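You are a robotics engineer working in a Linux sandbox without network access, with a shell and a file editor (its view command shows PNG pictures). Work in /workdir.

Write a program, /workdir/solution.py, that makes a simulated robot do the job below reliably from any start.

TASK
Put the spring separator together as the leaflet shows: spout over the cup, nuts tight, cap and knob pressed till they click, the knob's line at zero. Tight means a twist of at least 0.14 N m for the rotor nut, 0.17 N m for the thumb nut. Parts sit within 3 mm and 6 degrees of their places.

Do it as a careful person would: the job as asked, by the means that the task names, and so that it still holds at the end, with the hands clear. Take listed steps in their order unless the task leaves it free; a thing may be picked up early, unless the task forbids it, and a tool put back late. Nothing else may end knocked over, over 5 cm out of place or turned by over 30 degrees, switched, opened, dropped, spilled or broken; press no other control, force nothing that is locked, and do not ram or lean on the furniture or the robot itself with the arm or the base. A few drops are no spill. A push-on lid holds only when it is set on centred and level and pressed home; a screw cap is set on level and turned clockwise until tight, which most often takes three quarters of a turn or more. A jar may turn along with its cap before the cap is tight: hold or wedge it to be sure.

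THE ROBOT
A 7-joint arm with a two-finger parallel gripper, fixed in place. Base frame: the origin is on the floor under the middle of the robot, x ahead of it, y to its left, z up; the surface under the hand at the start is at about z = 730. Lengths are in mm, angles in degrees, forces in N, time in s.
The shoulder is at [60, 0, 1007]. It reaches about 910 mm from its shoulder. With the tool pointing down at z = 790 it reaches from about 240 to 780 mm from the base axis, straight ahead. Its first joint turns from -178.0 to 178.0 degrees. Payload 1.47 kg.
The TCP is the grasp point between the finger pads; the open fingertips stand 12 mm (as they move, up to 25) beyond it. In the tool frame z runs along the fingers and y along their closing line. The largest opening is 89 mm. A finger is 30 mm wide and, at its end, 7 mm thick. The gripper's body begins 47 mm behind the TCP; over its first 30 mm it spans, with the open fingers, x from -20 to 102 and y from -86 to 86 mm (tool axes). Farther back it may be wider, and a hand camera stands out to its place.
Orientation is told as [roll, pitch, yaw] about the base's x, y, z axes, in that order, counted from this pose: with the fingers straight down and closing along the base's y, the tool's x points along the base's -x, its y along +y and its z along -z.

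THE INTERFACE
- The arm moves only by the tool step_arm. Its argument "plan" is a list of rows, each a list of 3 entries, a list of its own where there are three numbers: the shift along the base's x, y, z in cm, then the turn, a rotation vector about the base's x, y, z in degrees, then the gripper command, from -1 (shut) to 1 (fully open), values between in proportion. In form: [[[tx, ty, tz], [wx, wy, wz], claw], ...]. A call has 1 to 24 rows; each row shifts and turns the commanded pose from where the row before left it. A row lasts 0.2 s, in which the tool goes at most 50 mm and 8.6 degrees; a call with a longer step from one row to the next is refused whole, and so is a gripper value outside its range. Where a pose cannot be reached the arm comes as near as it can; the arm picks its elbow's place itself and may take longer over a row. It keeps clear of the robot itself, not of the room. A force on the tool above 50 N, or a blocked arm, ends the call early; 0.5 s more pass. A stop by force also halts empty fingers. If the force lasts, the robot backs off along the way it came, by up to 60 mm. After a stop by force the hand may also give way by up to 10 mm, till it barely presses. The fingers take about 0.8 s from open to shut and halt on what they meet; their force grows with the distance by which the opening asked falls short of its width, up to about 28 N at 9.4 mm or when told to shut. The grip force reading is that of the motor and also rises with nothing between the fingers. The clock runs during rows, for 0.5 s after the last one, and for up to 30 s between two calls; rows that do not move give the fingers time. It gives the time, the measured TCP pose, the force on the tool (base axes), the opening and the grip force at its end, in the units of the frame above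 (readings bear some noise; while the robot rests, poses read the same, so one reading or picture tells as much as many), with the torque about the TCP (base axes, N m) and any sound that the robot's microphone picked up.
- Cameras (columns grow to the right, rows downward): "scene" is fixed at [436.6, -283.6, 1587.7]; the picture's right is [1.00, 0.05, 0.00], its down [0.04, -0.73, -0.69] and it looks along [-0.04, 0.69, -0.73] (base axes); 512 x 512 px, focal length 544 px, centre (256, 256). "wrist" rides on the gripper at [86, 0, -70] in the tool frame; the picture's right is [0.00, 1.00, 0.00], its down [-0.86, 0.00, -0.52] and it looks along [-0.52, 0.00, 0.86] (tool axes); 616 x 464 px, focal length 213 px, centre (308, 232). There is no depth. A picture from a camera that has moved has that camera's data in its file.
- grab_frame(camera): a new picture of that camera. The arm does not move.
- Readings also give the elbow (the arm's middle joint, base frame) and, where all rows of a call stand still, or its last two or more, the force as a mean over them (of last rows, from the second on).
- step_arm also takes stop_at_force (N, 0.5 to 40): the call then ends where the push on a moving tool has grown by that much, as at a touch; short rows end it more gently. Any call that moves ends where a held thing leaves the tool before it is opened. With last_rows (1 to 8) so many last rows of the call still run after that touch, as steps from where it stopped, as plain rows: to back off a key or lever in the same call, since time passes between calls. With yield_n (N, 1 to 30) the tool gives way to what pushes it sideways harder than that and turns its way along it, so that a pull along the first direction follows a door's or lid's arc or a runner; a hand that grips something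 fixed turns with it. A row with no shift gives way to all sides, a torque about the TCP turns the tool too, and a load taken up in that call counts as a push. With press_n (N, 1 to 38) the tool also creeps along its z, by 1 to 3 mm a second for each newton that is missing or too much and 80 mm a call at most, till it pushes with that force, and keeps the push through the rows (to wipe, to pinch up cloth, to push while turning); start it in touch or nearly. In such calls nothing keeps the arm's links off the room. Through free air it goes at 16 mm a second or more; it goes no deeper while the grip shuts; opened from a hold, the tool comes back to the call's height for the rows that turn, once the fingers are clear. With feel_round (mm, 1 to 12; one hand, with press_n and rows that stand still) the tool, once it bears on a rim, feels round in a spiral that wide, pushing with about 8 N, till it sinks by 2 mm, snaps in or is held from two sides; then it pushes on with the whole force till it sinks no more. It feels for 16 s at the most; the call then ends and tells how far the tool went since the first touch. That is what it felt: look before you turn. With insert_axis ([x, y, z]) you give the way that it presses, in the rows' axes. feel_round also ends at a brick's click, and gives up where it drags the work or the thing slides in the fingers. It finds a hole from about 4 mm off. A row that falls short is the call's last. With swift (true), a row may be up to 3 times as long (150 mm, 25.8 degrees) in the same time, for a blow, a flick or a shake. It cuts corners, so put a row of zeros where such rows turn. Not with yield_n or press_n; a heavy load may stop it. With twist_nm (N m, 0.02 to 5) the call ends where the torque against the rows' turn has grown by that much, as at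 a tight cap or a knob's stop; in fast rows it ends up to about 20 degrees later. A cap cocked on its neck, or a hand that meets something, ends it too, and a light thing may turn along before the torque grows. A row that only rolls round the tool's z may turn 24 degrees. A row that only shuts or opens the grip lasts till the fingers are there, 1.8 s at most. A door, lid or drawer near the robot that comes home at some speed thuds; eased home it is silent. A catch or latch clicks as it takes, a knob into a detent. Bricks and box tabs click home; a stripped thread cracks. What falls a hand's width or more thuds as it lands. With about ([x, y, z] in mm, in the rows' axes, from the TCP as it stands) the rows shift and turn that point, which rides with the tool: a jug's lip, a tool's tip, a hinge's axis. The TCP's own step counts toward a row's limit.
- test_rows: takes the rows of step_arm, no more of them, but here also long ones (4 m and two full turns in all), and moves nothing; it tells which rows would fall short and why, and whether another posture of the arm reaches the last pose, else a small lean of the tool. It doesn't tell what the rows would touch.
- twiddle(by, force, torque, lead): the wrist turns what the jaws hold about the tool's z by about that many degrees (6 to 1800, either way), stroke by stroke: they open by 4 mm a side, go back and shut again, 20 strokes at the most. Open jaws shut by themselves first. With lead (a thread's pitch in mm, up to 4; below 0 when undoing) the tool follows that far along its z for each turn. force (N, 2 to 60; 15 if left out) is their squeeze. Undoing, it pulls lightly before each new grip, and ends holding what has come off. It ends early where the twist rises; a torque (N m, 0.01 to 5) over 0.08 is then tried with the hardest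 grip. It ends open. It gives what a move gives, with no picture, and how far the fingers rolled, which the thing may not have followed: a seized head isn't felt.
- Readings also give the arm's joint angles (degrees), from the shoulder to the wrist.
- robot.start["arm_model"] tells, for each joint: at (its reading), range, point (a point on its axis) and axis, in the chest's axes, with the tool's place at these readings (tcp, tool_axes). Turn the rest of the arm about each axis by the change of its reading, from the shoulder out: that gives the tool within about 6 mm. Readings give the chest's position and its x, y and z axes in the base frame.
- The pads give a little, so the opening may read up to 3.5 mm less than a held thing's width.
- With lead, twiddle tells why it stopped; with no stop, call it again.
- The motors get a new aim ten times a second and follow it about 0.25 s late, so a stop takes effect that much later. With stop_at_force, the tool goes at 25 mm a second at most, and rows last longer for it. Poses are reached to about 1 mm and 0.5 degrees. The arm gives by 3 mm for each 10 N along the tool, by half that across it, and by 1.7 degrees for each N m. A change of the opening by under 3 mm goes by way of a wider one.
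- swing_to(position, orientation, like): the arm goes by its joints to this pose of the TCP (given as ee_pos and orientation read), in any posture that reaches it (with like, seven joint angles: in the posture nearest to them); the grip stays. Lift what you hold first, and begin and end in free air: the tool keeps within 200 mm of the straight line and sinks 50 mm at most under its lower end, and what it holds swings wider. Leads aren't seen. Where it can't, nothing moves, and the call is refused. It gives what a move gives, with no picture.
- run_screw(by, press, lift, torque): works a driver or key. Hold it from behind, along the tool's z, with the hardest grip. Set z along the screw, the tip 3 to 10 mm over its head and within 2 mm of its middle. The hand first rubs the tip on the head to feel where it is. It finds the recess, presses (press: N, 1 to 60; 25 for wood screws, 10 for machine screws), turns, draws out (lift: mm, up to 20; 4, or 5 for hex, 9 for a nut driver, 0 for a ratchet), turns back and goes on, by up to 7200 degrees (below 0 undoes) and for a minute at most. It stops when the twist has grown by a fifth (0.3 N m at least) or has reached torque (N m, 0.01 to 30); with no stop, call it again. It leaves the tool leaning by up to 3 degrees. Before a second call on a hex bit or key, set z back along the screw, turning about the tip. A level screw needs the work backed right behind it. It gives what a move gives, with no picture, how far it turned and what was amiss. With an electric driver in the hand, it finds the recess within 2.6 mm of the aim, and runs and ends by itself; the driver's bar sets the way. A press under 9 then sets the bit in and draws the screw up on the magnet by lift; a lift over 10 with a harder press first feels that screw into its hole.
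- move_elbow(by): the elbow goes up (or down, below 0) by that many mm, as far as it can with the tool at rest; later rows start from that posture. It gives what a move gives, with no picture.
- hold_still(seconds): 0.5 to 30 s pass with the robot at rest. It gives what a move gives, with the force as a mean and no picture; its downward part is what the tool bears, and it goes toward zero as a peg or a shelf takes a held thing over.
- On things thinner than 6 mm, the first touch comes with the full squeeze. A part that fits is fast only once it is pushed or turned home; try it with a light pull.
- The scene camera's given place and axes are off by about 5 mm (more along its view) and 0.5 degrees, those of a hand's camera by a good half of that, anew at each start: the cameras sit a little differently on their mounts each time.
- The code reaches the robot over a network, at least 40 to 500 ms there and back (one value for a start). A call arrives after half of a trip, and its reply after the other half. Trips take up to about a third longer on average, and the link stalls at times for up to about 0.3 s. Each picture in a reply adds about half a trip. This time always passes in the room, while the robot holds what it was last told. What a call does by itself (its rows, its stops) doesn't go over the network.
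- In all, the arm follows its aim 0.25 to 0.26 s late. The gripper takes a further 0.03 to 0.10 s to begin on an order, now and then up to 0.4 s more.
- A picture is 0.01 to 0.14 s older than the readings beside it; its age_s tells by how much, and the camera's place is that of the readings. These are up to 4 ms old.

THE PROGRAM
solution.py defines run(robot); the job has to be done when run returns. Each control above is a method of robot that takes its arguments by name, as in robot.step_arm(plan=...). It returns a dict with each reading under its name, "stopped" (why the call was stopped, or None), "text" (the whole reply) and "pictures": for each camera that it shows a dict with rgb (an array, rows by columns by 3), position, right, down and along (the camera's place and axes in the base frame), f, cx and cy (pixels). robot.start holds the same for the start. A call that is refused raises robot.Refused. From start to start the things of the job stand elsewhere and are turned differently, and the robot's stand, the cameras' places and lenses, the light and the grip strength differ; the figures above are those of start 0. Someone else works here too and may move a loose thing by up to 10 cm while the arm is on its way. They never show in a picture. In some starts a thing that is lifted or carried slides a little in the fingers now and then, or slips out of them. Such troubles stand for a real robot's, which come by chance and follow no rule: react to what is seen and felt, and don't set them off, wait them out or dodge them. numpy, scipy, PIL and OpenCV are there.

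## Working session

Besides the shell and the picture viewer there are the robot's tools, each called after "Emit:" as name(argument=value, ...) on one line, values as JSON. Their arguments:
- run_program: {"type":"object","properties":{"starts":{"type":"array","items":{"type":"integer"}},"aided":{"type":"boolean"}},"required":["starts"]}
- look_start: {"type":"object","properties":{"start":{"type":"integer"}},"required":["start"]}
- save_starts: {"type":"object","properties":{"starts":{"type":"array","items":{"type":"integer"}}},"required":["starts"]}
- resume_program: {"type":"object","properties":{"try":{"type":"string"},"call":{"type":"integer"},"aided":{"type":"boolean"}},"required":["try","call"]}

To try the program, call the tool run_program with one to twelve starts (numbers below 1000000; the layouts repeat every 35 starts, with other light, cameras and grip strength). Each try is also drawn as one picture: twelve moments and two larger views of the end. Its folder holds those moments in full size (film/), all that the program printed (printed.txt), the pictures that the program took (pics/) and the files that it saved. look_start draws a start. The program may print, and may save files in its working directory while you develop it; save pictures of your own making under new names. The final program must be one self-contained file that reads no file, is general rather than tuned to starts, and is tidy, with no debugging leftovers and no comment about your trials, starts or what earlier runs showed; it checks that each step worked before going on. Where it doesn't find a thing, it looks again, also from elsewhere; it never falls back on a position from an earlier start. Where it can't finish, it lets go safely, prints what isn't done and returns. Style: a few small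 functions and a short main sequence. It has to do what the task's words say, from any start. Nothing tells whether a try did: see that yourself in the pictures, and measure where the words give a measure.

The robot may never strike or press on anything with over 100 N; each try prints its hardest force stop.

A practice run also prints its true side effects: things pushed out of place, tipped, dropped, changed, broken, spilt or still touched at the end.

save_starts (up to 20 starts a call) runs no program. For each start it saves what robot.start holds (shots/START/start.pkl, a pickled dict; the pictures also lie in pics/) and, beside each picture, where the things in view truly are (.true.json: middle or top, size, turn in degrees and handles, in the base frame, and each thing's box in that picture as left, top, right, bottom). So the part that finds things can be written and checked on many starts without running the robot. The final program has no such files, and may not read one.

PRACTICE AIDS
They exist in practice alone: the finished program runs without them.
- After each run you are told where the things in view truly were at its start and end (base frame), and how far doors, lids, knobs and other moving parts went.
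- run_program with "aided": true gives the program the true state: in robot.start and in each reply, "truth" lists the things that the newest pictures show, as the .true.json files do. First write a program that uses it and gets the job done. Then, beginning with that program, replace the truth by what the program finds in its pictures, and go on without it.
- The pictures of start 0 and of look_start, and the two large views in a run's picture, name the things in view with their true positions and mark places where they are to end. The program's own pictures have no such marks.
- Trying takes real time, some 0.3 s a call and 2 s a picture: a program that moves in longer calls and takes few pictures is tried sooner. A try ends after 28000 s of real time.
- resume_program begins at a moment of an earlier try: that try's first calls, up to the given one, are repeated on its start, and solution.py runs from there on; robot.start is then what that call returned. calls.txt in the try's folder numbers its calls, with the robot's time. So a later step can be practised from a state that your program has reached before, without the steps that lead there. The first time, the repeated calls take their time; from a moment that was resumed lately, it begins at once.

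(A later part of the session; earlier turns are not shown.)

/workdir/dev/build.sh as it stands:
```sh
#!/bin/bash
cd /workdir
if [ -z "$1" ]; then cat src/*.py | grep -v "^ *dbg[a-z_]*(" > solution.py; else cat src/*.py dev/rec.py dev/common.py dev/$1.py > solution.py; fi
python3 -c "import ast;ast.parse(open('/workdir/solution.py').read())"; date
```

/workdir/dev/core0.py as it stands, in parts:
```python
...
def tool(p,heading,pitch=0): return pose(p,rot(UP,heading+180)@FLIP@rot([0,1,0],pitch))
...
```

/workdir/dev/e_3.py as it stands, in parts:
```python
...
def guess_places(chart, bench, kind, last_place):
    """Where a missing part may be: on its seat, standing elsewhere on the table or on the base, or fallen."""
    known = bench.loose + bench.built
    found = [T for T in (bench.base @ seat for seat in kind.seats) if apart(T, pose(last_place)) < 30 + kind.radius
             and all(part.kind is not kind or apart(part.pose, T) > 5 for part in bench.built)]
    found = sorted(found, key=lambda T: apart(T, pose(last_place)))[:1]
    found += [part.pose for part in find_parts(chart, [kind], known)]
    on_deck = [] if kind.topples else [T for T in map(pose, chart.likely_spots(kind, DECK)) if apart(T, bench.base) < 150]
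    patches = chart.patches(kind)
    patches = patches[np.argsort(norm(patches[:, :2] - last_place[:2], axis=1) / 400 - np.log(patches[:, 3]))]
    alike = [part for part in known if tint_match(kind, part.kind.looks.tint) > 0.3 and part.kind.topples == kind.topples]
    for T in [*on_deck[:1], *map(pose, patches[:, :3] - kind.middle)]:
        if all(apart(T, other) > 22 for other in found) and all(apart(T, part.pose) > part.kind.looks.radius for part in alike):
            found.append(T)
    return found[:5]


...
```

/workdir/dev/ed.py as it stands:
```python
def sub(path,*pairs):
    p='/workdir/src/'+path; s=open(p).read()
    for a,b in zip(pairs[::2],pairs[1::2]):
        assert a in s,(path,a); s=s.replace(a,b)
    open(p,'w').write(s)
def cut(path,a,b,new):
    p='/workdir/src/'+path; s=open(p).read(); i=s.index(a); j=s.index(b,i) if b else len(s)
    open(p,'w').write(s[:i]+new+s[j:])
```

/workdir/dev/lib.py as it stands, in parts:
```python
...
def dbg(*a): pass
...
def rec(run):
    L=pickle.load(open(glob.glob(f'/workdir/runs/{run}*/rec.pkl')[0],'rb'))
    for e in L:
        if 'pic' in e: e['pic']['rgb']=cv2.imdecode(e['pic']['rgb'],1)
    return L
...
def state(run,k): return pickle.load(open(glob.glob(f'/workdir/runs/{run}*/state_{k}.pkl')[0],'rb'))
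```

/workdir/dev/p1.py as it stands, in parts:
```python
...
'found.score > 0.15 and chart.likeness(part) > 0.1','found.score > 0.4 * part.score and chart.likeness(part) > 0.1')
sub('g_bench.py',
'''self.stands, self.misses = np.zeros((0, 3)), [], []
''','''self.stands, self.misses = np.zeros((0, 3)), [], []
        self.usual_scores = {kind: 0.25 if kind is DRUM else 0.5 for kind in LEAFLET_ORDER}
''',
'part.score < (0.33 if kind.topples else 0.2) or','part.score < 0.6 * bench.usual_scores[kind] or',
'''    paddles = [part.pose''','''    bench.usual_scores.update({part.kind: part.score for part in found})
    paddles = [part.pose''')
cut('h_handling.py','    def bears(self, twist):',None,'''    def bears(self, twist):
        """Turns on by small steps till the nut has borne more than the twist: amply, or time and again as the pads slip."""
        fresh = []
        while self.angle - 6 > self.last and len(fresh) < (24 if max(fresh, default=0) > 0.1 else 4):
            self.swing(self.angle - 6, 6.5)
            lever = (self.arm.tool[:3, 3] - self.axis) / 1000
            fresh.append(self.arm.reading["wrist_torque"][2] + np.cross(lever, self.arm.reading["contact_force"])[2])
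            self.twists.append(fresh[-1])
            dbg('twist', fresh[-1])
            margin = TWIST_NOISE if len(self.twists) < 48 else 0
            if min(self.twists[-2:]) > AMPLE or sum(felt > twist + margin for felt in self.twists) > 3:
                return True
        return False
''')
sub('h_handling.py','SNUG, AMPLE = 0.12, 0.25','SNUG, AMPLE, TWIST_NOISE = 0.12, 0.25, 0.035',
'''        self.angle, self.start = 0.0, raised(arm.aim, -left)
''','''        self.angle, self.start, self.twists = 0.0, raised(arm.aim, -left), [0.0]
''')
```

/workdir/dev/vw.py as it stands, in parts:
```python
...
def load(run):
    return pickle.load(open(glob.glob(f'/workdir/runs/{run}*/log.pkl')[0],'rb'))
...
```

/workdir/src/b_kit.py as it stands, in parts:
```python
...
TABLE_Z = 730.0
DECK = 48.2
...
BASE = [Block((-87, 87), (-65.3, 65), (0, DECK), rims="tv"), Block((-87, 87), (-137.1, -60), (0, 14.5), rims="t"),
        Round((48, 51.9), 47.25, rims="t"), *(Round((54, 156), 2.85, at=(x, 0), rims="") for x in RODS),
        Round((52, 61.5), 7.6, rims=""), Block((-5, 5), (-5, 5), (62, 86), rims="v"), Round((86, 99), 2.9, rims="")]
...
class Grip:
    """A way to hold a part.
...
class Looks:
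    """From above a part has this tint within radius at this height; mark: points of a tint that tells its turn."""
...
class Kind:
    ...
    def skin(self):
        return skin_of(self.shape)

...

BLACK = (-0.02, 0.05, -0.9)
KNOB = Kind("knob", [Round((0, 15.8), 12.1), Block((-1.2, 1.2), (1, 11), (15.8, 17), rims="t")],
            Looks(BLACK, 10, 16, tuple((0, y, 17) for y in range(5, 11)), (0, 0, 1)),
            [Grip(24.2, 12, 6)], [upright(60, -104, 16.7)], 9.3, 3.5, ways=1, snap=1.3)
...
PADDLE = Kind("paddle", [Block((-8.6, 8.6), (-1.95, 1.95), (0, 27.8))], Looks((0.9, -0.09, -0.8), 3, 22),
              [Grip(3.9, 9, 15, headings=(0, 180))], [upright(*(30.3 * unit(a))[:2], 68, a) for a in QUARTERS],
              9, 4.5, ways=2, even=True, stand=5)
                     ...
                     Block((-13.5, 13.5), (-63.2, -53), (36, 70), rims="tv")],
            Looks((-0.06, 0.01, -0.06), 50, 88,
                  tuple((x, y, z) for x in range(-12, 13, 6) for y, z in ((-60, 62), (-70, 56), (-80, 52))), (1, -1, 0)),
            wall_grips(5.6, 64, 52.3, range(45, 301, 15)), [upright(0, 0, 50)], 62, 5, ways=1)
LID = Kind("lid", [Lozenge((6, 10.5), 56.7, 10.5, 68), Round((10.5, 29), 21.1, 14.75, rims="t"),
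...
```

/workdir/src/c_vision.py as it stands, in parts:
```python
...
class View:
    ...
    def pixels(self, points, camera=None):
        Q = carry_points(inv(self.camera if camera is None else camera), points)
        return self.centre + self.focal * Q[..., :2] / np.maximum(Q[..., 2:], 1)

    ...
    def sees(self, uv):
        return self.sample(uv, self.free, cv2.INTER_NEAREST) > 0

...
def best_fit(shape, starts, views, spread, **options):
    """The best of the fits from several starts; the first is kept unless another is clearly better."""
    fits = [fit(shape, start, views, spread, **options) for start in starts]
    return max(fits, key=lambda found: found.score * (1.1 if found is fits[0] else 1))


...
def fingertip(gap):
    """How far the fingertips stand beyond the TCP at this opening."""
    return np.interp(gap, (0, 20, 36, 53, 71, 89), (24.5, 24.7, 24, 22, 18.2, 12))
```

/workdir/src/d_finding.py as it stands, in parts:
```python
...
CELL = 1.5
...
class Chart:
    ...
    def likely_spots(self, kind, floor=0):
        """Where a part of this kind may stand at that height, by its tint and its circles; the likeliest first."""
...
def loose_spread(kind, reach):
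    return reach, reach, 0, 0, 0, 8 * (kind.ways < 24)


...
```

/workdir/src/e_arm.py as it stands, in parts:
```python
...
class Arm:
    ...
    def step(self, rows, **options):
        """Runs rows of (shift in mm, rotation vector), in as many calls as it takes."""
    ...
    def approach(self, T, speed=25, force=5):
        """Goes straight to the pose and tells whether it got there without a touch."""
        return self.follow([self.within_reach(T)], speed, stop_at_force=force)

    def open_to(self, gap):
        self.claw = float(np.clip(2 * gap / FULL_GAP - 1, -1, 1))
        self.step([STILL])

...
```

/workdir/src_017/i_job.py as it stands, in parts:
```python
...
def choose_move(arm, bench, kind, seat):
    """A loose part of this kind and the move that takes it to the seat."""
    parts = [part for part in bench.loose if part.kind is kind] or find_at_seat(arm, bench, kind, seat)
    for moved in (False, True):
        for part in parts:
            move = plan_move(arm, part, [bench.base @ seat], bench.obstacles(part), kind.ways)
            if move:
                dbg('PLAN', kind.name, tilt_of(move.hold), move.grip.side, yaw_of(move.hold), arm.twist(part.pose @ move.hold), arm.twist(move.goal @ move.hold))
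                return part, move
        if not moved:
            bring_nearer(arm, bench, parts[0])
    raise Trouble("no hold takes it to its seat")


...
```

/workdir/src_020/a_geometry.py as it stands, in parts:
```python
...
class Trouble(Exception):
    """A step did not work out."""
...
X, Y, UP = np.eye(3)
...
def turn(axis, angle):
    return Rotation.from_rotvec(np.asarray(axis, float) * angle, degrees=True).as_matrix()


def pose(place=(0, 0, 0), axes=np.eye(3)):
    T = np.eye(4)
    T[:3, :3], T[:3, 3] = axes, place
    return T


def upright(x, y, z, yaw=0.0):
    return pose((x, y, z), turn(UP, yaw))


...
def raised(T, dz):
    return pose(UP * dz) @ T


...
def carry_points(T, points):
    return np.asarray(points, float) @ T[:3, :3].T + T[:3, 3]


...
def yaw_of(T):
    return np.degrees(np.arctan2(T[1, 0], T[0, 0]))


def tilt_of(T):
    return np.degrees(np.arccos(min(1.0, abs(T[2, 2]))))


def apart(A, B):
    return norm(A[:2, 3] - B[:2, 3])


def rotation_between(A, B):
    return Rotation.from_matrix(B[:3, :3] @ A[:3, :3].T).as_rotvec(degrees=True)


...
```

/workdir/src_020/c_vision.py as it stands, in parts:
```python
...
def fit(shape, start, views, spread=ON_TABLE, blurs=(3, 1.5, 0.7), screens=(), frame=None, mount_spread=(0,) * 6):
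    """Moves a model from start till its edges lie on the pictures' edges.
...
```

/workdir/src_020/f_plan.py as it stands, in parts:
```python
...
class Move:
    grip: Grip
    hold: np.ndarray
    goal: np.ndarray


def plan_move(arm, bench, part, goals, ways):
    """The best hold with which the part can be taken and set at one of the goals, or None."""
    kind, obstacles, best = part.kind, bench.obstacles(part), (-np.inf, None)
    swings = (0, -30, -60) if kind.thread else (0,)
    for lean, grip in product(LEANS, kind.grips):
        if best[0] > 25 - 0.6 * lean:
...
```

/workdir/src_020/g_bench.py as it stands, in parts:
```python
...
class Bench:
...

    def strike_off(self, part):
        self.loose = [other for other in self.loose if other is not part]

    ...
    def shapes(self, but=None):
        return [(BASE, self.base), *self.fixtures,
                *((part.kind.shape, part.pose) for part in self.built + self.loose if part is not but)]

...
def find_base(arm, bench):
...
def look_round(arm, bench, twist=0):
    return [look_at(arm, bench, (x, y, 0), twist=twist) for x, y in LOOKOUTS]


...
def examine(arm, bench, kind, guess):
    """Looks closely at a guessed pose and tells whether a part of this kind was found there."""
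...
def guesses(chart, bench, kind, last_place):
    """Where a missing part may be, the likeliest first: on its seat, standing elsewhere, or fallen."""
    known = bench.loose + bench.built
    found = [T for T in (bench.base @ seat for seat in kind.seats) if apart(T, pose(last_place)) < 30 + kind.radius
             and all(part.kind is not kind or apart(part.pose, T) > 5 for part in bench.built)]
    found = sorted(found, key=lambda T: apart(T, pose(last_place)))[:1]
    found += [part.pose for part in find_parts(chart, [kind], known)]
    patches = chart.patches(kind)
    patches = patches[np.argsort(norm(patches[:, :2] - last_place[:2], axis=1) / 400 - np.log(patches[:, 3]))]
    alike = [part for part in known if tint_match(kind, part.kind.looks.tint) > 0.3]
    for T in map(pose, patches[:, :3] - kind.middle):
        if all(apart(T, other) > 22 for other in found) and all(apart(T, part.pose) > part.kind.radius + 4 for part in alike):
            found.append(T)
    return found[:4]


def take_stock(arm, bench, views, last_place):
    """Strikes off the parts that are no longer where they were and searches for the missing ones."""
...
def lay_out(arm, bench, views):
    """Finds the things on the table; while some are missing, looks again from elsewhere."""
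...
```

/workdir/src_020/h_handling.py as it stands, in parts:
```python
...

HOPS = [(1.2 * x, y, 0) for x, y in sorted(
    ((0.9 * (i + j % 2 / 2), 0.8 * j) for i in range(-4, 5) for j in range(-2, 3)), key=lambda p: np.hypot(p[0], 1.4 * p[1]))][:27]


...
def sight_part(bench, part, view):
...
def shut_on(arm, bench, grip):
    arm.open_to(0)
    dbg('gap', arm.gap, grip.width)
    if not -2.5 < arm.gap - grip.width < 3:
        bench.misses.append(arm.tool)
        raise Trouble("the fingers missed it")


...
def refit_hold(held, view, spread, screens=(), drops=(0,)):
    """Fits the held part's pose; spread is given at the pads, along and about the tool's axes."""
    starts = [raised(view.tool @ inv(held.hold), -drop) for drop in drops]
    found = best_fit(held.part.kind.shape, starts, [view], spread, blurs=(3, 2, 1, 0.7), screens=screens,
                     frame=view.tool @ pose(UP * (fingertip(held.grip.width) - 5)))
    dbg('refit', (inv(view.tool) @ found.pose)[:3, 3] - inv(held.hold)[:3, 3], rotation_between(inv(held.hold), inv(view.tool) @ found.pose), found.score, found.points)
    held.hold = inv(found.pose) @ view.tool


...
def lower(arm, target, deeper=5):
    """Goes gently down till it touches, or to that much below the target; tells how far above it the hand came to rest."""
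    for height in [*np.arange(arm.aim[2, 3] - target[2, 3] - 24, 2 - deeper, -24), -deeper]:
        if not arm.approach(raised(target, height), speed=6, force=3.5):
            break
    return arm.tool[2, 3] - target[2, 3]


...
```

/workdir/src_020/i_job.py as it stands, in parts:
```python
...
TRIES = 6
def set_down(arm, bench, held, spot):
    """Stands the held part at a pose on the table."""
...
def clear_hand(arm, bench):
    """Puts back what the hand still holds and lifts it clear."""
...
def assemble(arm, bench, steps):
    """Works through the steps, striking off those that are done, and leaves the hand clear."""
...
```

```bash
cd /workdir; python3 - <<'E'
import re
s=open('dev/e_3.py').read()
s=s.replace(" > 0.3 and part.kind.topples == kind.topples]"," > 0.3]").replace("> part.kind.looks.radius for part in alike","> part.kind.radius + 4 for part in alike")
s+='''
sub('g_bench.py',
"""    rise = beneath[:, 2].max(initial=TABLE_Z) + 18 - skin[:, 2].min()
""","""    sag = 32 * bool(held.grip.side and beneath[:, 2].max(initial=0) > TABLE_Z + DECK + 20)
    rise = beneath[:, 2].max(initial=TABLE_Z) + 18 + sag - skin[:, 2].min()
""",
"""passes clear over everything round this pose.\\"\\"\\"
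""","""passes clear over everything round this pose.

    A tube that is pinched by its wall sags on its far side if it slides, so it is given more room.
    \\"\\"\\"
""",
"""        bench.base = fit(BASE, base, [view], blurs=(6, 3, 1.5, 0.7)).pose
""","""        calibrate(arm, bench, base, [view], (0, 0, 5, 0, 0, 0))
""",
"""def survey(arm):
    \\"\\"\\"Finds the base and the parts, and on the base learns how the hand's camera sits on its mount.\\"\\"\\"
""","""def calibrate(arm, bench, base, views, mount_spread):
    \\"\\"\\"Fits the base's pose together with the way that the hand's camera sits on its mount.\\"\\"\\"
    found = fit(BASE, base, views, (8, 8, 0, 0, 0, 6), (8, 5, 3, 1.5, 0.7, 0.7), mount_spread=mount_spread)
    dbg('calib', found.pose[:3, 3], yaw_of(found.pose), found.score, found.mount[:3, 3], rotation_between(np.eye(4), found.mount))
    if found.score > 0.2:
        bench.base, arm.mount = found.pose, arm.mount @ found.mount
        for view in views:
            view.camera = view.camera @ found.mount


def survey(arm):
    \\"\\"\\"Finds the base and the parts.\\"\\"\\"
""")
cut('g_bench.py',"    found = fit(BASE, bench.base, views, (8, 8, 0, 0, 0, 3)","    lay_out(arm, bench, views)\\n    return","    calibrate(arm, bench, bench.base, views, (2.5, 2.5, 5, 0.4, 0.4, 0.4))\\n")
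cut('h_handling.py','def sight_part(','def shut_on(',"""def sight_part(bench, part, view):
    \\"\\"\\"Corrects the part's place and turn. A paddle may lean in its slot; the fingers will right it.\\"\\"\\"
    leans, spread = ((0, -5, 5, -10, 10), 1.5) if part.kind is PADDLE else ((0,), 3)
    found = best_fit(part.kind.shape, [part.pose @ pose(axes=turn(X, lean)) for lean in leans], [view],
                     loose_spread(part.kind, spread), screens=bench.shapes(part), frame=part.pose)
    off = inv(part.pose) @ found.pose
    dbg('see', part.kind.name, off[:2, 3], yaw_of(off), tilt_of(off), found.score, part.score, found.points)
    if found.score < 0.4 * part.score:
        raise Trouble("it is not where it was")
    part.pose = part.pose @ upright(*off[:3, 3], yaw_of(off))


""")
sub('d_finding.py','8 * (kind.ways < 24)','(3 if kind is PADDLE else 8) * (kind.ways < 24)')
sub('h_handling.py','if arm.gap < held.grip.width - 2.7:','if not arm.holds(held.grip):')
sub('b_kit.py','Grip(3.9, 9, 15,','Grip(3.9, 12, 15,')
sub('e_arm.py','    def raise_elbow(',"""    def holds(self, grip):
        return self.claw == -1 and self.gap > grip.width - 2.7

    def raise_elbow(""")
cut('i_job.py','def clear_hand(','def assemble(',"""def clear_hand(arm, bench):
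    \\"\\"\\"Puts back what the hand still holds, or at least lowers it onto something, and lifts the hand clear.\\"\\"\\"
    held, arm.held = arm.held, None
    with suppress(Trouble):
        if held and arm.holds(held.grip):
            arm.approach(raised(arm.aim, held.part.kind.sink), force=10)
            return set_down(arm, bench, held, held.part.pose)
    with suppress(Trouble):
        if held and arm.holds(held.grip):
            lower(arm, raised(arm.aim, -250))
    arm.open_to(arm.gap + 8)
    arm.approach(raised(arm.aim, 35))


def recover(arm, bench):
    clear_hand(arm, bench)
    last_place = arm.tool[:3, 3]
    take_stock(arm, bench, [find_base(arm, bench)] + look_round(arm, bench), last_place)


def attempt(arm, bench, step, kind, seat):
    \\"\\"\\"Tries a step, after each mishap with a fresh look at everything; tells whether it worked.\\"\\"\\"
    for tries in range(TRIES):
        try:
            if tries:
                recover(arm, bench)
            step(arm, bench, kind, seat)
            return True
        except Trouble as trouble:
            print(f"{kind.name}: {trouble}")
            dbg('TROUBLE', trouble)
    return False


""")
sub('i_job.py','examine(arm, bench, part.kind, move.goal)','examine(arm, bench, part.kind, [move.goal])')
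'''
open('dev/e_3.py','w').write(s)
E
dev/py e_3.py; grep -n "loose_spread" src/*.py | cut -c1-150; cat > dev/q6.py <<'E'
from lib import *
for run in sorted(d[14:] for p in ('014','017','019','020') for d in glob.glob(f'/workdir/runs/{p}_*')):
    try: L=pickle.load(open(f'/workdir/runs/{run}/rec.pkl','rb')); B=state(run,0)['base']
    except Exception: continue
    g=None
    for e in L:
        if e['call']=='step_arm':
            if len(e['args']['plan'])==1 and e['args']['plan'][0][2]==-1: g=e
            if 'left the tool' in e['text']:
                p=np.array(e['ee_pos']); print(run,'gap',g['finger_gap'],'dt',round(e['time_s']-g['time_s'],1),'dxy',round(norm((p-g['ee_pos'])[:2])),'dz',round(p[2]-g['ee_pos'][2]),'from base',carry_points(inv(B),p).round()[:2])
E
dev/py q6.py
```

```text
src/d_finding.py:143:def loose_spread(kind, reach):
src/d_finding.py:156:        T = max((fit(kind.shape, T @ upright(0, 0, 0, yaw), views[:2], loose_spread(kind, 3), (2, 1))
src/d_finding.py:158:    found = fit(kind.shape, T, views, loose_spread(kind, 3), (2, 1, 0.7), screens)
src/d_finding.py:183:    found = fit(kind.shape, part.pose, chart.views_near(part.middle), loose_spread(kind, 1.5), (2, 1, 0.7), screens)
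src/h_handling.py:19:                     loose_spread(part.kind, spread), screens=bench.shapes(part), frame=part.pose)
014_start0 gap 22.7 dt 5.0 dxy 65 dz 175 from base [-252. -184.]
014_start3 gap 24.3 dt 7.0 dxy 261 dz 175 from base [  62. -106.]
014_start3 gap 24.3 dt 13.4 dxy 82 dz 59 from base [  61. -103.]
014_start34 gap 4.6 dt 4.0 dxy 19 dz 176 from base [-187.  -20.]
014_start4 gap 24.8 dt 4.7 dxy 64 dz 176 from base [-116.  -70.]
014_start4 gap 5.5 dt 4.2 dxy 7 dz 174 from base [-257.   17.]
014_start7 gap 4.9 dt 4.3 dxy 45 dz 175 from base [-315. -168.]
014_start8 gap 4.4 dt 2.6 dxy 5 dz 45 from base [  88. -253.]
017_start10 gap 23.4 dt 4.7 dxy 128 dz 69 from base [-82. -65.]
017_start10 gap 4.2 dt 2.6 dxy 1 dz 12 from base [-277. -148.]
017_start24 gap 4.1 dt 3.6 dxy 54 dz 25 from base [ 116. -201.]
017_start24 gap 4.6 dt 3.6 dxy 36 dz 46 from base [ 155. -222.]
019_start45 gap 28.2 dt 4.4 dxy 64 dz 40 from base [-160. -172.]
019_start47 gap 4.8 dt 3.8 dxy 79 dz 20 from base [-277. -141.]
019_start53 gap 3.6 dt 7.0 dxy 203 dz 111 from base [100. -70.]
019_start53 gap 4.1 dt 5.2 dxy 57 dz 22 from base [ 190. -190.]
019_start54 gap 27.8 dt 5.1 dxy 91 dz 39 from base [-124. -144.]
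019_start54 gap 4.0 dt 8.1 dxy 238 dz 133 from base [ 99. -43.]
019_start55 gap 4.4 dt 6.1 dxy 159 dz 37 from base [139. -75.]
019_start55 gap 4.0 dt 4.6 dxy 64 dz 41 from base [ 159. -153.]
019_start57 gap 42.2 dt 5.3 dxy 58 dz 74 from base [141.  71.]
020_start36 gap 4.2 dt 3.1 dxy 2 dz 27 from base [ 156. -252.]
020_start36 gap 3.6 dt 5.7 dxy 135 dz 77 from base [  59. -104.]
020_start36 gap 4.2 dt 2.9 dxy 0 dz 12 from base [  64. -225.]
020_start36 gap 5.0 dt 4.8 dxy 49 dz 105 from base [-183.   35.]
020_start38 gap 5.3 dt 21.9 dxy 159 dz 192 from base [-147.   35.]
020_start39 gap 24.4 dt 11.0 dxy 199 dz 43 from base [  60. -105.]
020_start42 gap 24.7 dt 4.2 dxy 21 dz 116 from base [-154.  -23.]
```

```bash
cd /workdir; cat > dev/e_4.py <<'E'
from ed import *
sub('d_finding.py','(3 if kind is PADDLE else 8) * (kind.ways < 24)','8 * (kind.ways < 24)')
sub('h_handling.py','''    leans, spread = ((0, -5, 5, -10, 10), 1.5) if part.kind is PADDLE else ((0,), 3)
    found = best_fit(part.kind.shape, [part.pose @ pose(axes=turn(X, lean)) for lean in leans], [view],
                     loose_spread(part.kind, spread), screens=bench.shapes(part), frame=part.pose)
''','''    starts, spread = [part.pose], loose_spread(part.kind, 3)
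    if part.kind is PADDLE:
        starts, spread = [part.pose @ pose(axes=turn(X, lean)) for lean in (0, -5, 5, -10, 10)], (1.5, 1.5, 0, 0, 0, 3)
    found = best_fit(part.kind.shape, starts, [view], spread, screens=bench.shapes(part), frame=part.pose)
''')
E
dev/py e_4.py; dev/build.sh; awk 'length>120{print FILENAME": "FNR": "$0}' src/*.py | grep -v " dbg[a-z_]*("; python3 -m pyflakes solution.py 2>&1 | head; dev/build.sh full
```

```text
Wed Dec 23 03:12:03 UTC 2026
src/b_kit.py: 89:     return [Grip(width, 16, low, radius, tuple(headings)), Grip(width, 16, low, -radius, tuple(180 - h for h in headings))]
src/b_kit.py: 117:                   tuple((x, y, z) for x in range(-12, 13, 6) for y, z in ((-60, 62), (-70, 56), (-80, 52))), (1, -1, 0)),
src/d_finding.py: 19:         self.spots = carry_points(base, np.dstack(np.meshgrid(np.arange(-480, 430, CELL), np.arange(-340, 280, CELL), 0)))
src/d_finding.py: 34:         return sorted(self.views, key=lambda view: (not view.sees(view.pixels([spot]))[0], norm(view.camera[:3, 3] - spot)))[:4]
src/f_plan.py: 83:     """The move that sets a fallen part down at the site, its top led from facing to the site's x and swung up from there.
src/g_bench.py: 71:     ends = (raised(T, max(0, ceiling - carry_points(T, [(-15, 0, 25), (15, 0, 25)])[:, 2].min())) for T in (arm.aim, target))
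src/g_bench.py: 144:     """Looks closely at guessed poses till the part is found beyond doubt, else takes the best; tells whether it is found."""
src/g_bench.py: 166:     on_deck = [] if kind.topples else [T for T in map(pose, chart.likely_spots(kind, DECK)) if apart(T, bench.base) < 150]
src/g_bench.py: 171:         if all(apart(T, other) > 22 for other in found) and all(apart(T, part.pose) > part.kind.radius + 4 for part in alike):
src/h_handling.py: 4:     ((0.9 * (i + j % 2 / 2), 0.8 * j) for i in range(-4, 5) for j in range(-2, 3)), key=lambda p: np.hypot(p[0], 1.4 * p[1]))][:27]
src/h_handling.py: 88:     frame = pose(carry_points(view.tool, UP * (fingertip(held.grip.width) - 5)), np.c_[across, np.cross(sight, across), sight])
src/h_handling.py: 121:     """Goes gently down till it touches, or to that much below the target; tells how far above it the hand came to rest."""
src/h_handling.py: 255:         """Turns on by small steps till the nut has borne more than the twist: amply, or time and again as the pads slip."""
src/i_job.py: 49:     """A loose part of this kind and the move that takes it to the seat; the part is stood up or brought nearer first."""
src/i_job.py: 51:         parts = sorted((part for part in bench.loose if part.kind is kind), key=lambda part: apart(part.pose, bench.base @ seat) > 4)
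src/i_job.py: 90:     part = min((part for part in bench.built if part.kind is kind), key=lambda part: apart(part.pose, bench.base @ seat))
python3.13: No module named pyflakes
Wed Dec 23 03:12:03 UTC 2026
```

```bash
cd /workdir; cat > dev/e_5.py <<'E'
from ed import *
sub('b_kit.py','''    return [Grip(width, 16, low, radius, tuple(headings)), Grip(width, 16, low, -radius, tuple(180 - h for h in headings))]
''','''    mirrored = tuple(180 - heading for heading in headings)
    return [Grip(width, 16, low, radius, tuple(headings)), Grip(width, 16, low, -radius, mirrored)]
''','''            Looks((-0.06, 0.01, -0.06), 50, 88,
                  tuple((x, y, z) for x in range(-12, 13, 6) for y, z in ((-60, 62), (-70, 56), (-80, 52))), (1, -1, 0)),
''','''            Looks((-0.06, 0.01, -0.06), 50, 88, SPOUT, (1, -1, 0)),
''','''BLACK = (-0.02, 0.05, -0.9)
''','''BLACK = (-0.02, 0.05, -0.9)
SPOUT = tuple((x, y, z) for x in range(-12, 13, 6) for y, z in ((-60, 62), (-70, 56), (-80, 52)))
''')
sub('d_finding.py','''        self.spots = carry_points(base, np.dstack(np.meshgrid(np.arange(-480, 430, CELL), np.arange(-340, 280, CELL), 0)))
''','''        grid = np.meshgrid(np.arange(-480, 430, CELL), np.arange(-340, 280, CELL), 0)
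        self.spots = carry_points(base, np.dstack(grid))
''','''        return sorted(self.views, key=lambda view: (not view.sees(view.pixels([spot]))[0], norm(view.camera[:3, 3] - spot)))[:4]
''','''        nearest = sorted(self.views, key=lambda view: norm(view.camera[:3, 3] - spot))
        return sorted(nearest, key=lambda view: not view.sees(view.pixels([spot]))[0])[:4]
''')
sub('f_plan.py','''    """The move that sets a fallen part down at the site, its top led from facing to the site's x and swung up from there.

    The hand stands askew of the part's axis; the fingers go as deep as the table lets them at both ends of the move.
''','''    """The move that sets a fallen part down at the site, its top led from facing to the site's x and swung up.

    The hand stands askew of the part's axis; the fingers go as deep as the table lets them at both ends.
''')
sub('g_bench.py','''    ends = (raised(T, max(0, ceiling - carry_points(T, [(-15, 0, 25), (15, 0, 25)])[:, 2].min())) for T in (arm.aim, target))
''','''    tips = [(-15, 0, 25), (15, 0, 25)]
    ends = (raised(T, max(0, ceiling - carry_points(T, tips)[:, 2].min())) for T in (arm.aim, target))
''','''    """Looks closely at guessed poses till the part is found beyond doubt, else takes the best; tells whether it is found."""
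''','''    """Looks closely at guessed poses till one is beyond doubt, else takes the best; tells whether any will do."""
''','''    on_deck = [] if kind.topples else [T for T in map(pose, chart.likely_spots(kind, DECK)) if apart(T, bench.base) < 150]
''','''    on_deck = [T for T in map(pose, chart.likely_spots(kind, DECK)) if apart(T, bench.base) < 150 and not kind.topples]
''','''        if all(apart(T, other) > 22 for other in found) and all(apart(T, part.pose) > part.kind.radius + 4 for part in alike):
''','''        if (all(apart(T, other) > 22 for other in found)
                and all(apart(T, part.pose) > part.kind.radius + 4 for part in alike)):
''','''    def strike_off(self''','''    def nearest_first(self, parts, kind, seat):
        return sorted((part for part in parts if part.kind is kind), key=lambda part: apart(part.pose, self.base @ seat))

    def strike_off(self''')
sub('g_bench.py','''    def nearest_first(self, parts, kind, seat):
        return sorted((part for part in parts if part.kind is kind), key=lambda part: apart(part.pose, self.base @ seat))

''','')
sub('h_handling.py','''HOPS = [(1.2 * x, y, 0) for x, y in sorted(
    ((0.9 * (i + j % 2 / 2), 0.8 * j) for i in range(-4, 5) for j in range(-2, 3)), key=lambda p: np.hypot(p[0], 1.4 * p[1]))][:27]
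''','''HOPS = sorted(((1.08 * (i + j % 2 / 2), 0.8 * j, 0) for i in range(-4, 5) for j in range(-2, 3)),
              key=lambda hop: np.hypot(hop[0], 1.68 * hop[1]))[:27]
''','''    hold: np.ndarray


def sight_part''','''    hold: np.ndarray

    @property
    def pads(self):
        """Where the pads bear on the part, in the tool's frame."""
        return UP * (fingertip(self.grip.width) - 5)


def sight_part''','''    frame = pose(carry_points(view.tool, UP * (fingertip(held.grip.width) - 5)), np.c_[across, np.cross(sight, across), sight])
''','''    frame = pose(carry_points(view.tool, held.pads), np.c_[across, np.cross(sight, across), sight])
''','frame=view.tool @ pose(UP * (fingertip(held.grip.width) - 5)))','frame=view.tool @ pose(held.pads))',
'''    """Goes gently down till it touches, or to that much below the target; tells how far above it the hand came to rest."""
''','''    """Goes gently down till it touches, at most to that much below the target; tells its height above the target."""
''','''        """Turns on by small steps till the nut has borne more than the twist: amply, or time and again as the pads slip."""
''','''        """Turns on by small steps till the nut has borne more than the twist, amply or time and again."""
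''')
sub('i_job.py','''    """A loose part of this kind and the move that takes it to the seat; the part is stood up or brought nearer first."""
''','''    """A loose part of this kind and the move that takes it to the seat; if need be it is stood up or fetched first."""
''','''        parts = sorted((part for part in bench.loose if part.kind is kind), key=lambda part: apart(part.pose, bench.base @ seat) > 4)
''','''        parts = [part for part in bench.loose if part.kind is kind]
        parts.sort(key=lambda part: apart(part.pose, bench.base @ seat) > 4)
''','''    part = min((part for part in bench.built if part.kind is kind), key=lambda part: apart(part.pose, bench.base @ seat))
''','''    nuts = [part for part in bench.built if part.kind is kind]
    part = min(nuts, key=lambda part: apart(part.pose, bench.base @ seat))
''')
E
dev/py e_5.py; awk 'length>120{print FILENAME": "FNR": "$0}' src/*.py | grep -v " dbg[a-z_]*("; dev/build.sh full; cp -r src src_021; cat > dev/q7.py <<'E'
from lib import *
old=[(1.2 * x, y, 0) for x, y in sorted(((0.9 * (i + j % 2 / 2), 0.8 * j) for i in range(-4, 5) for j in range(-2, 3)), key=lambda p: np.hypot(p[0], 1.4 * p[1]))][:27]
print(abs(np.array(old)-HOPS).max())
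E
dev/py q7.py
```

```text
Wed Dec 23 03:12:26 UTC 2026
4.440892098500626e-16
```

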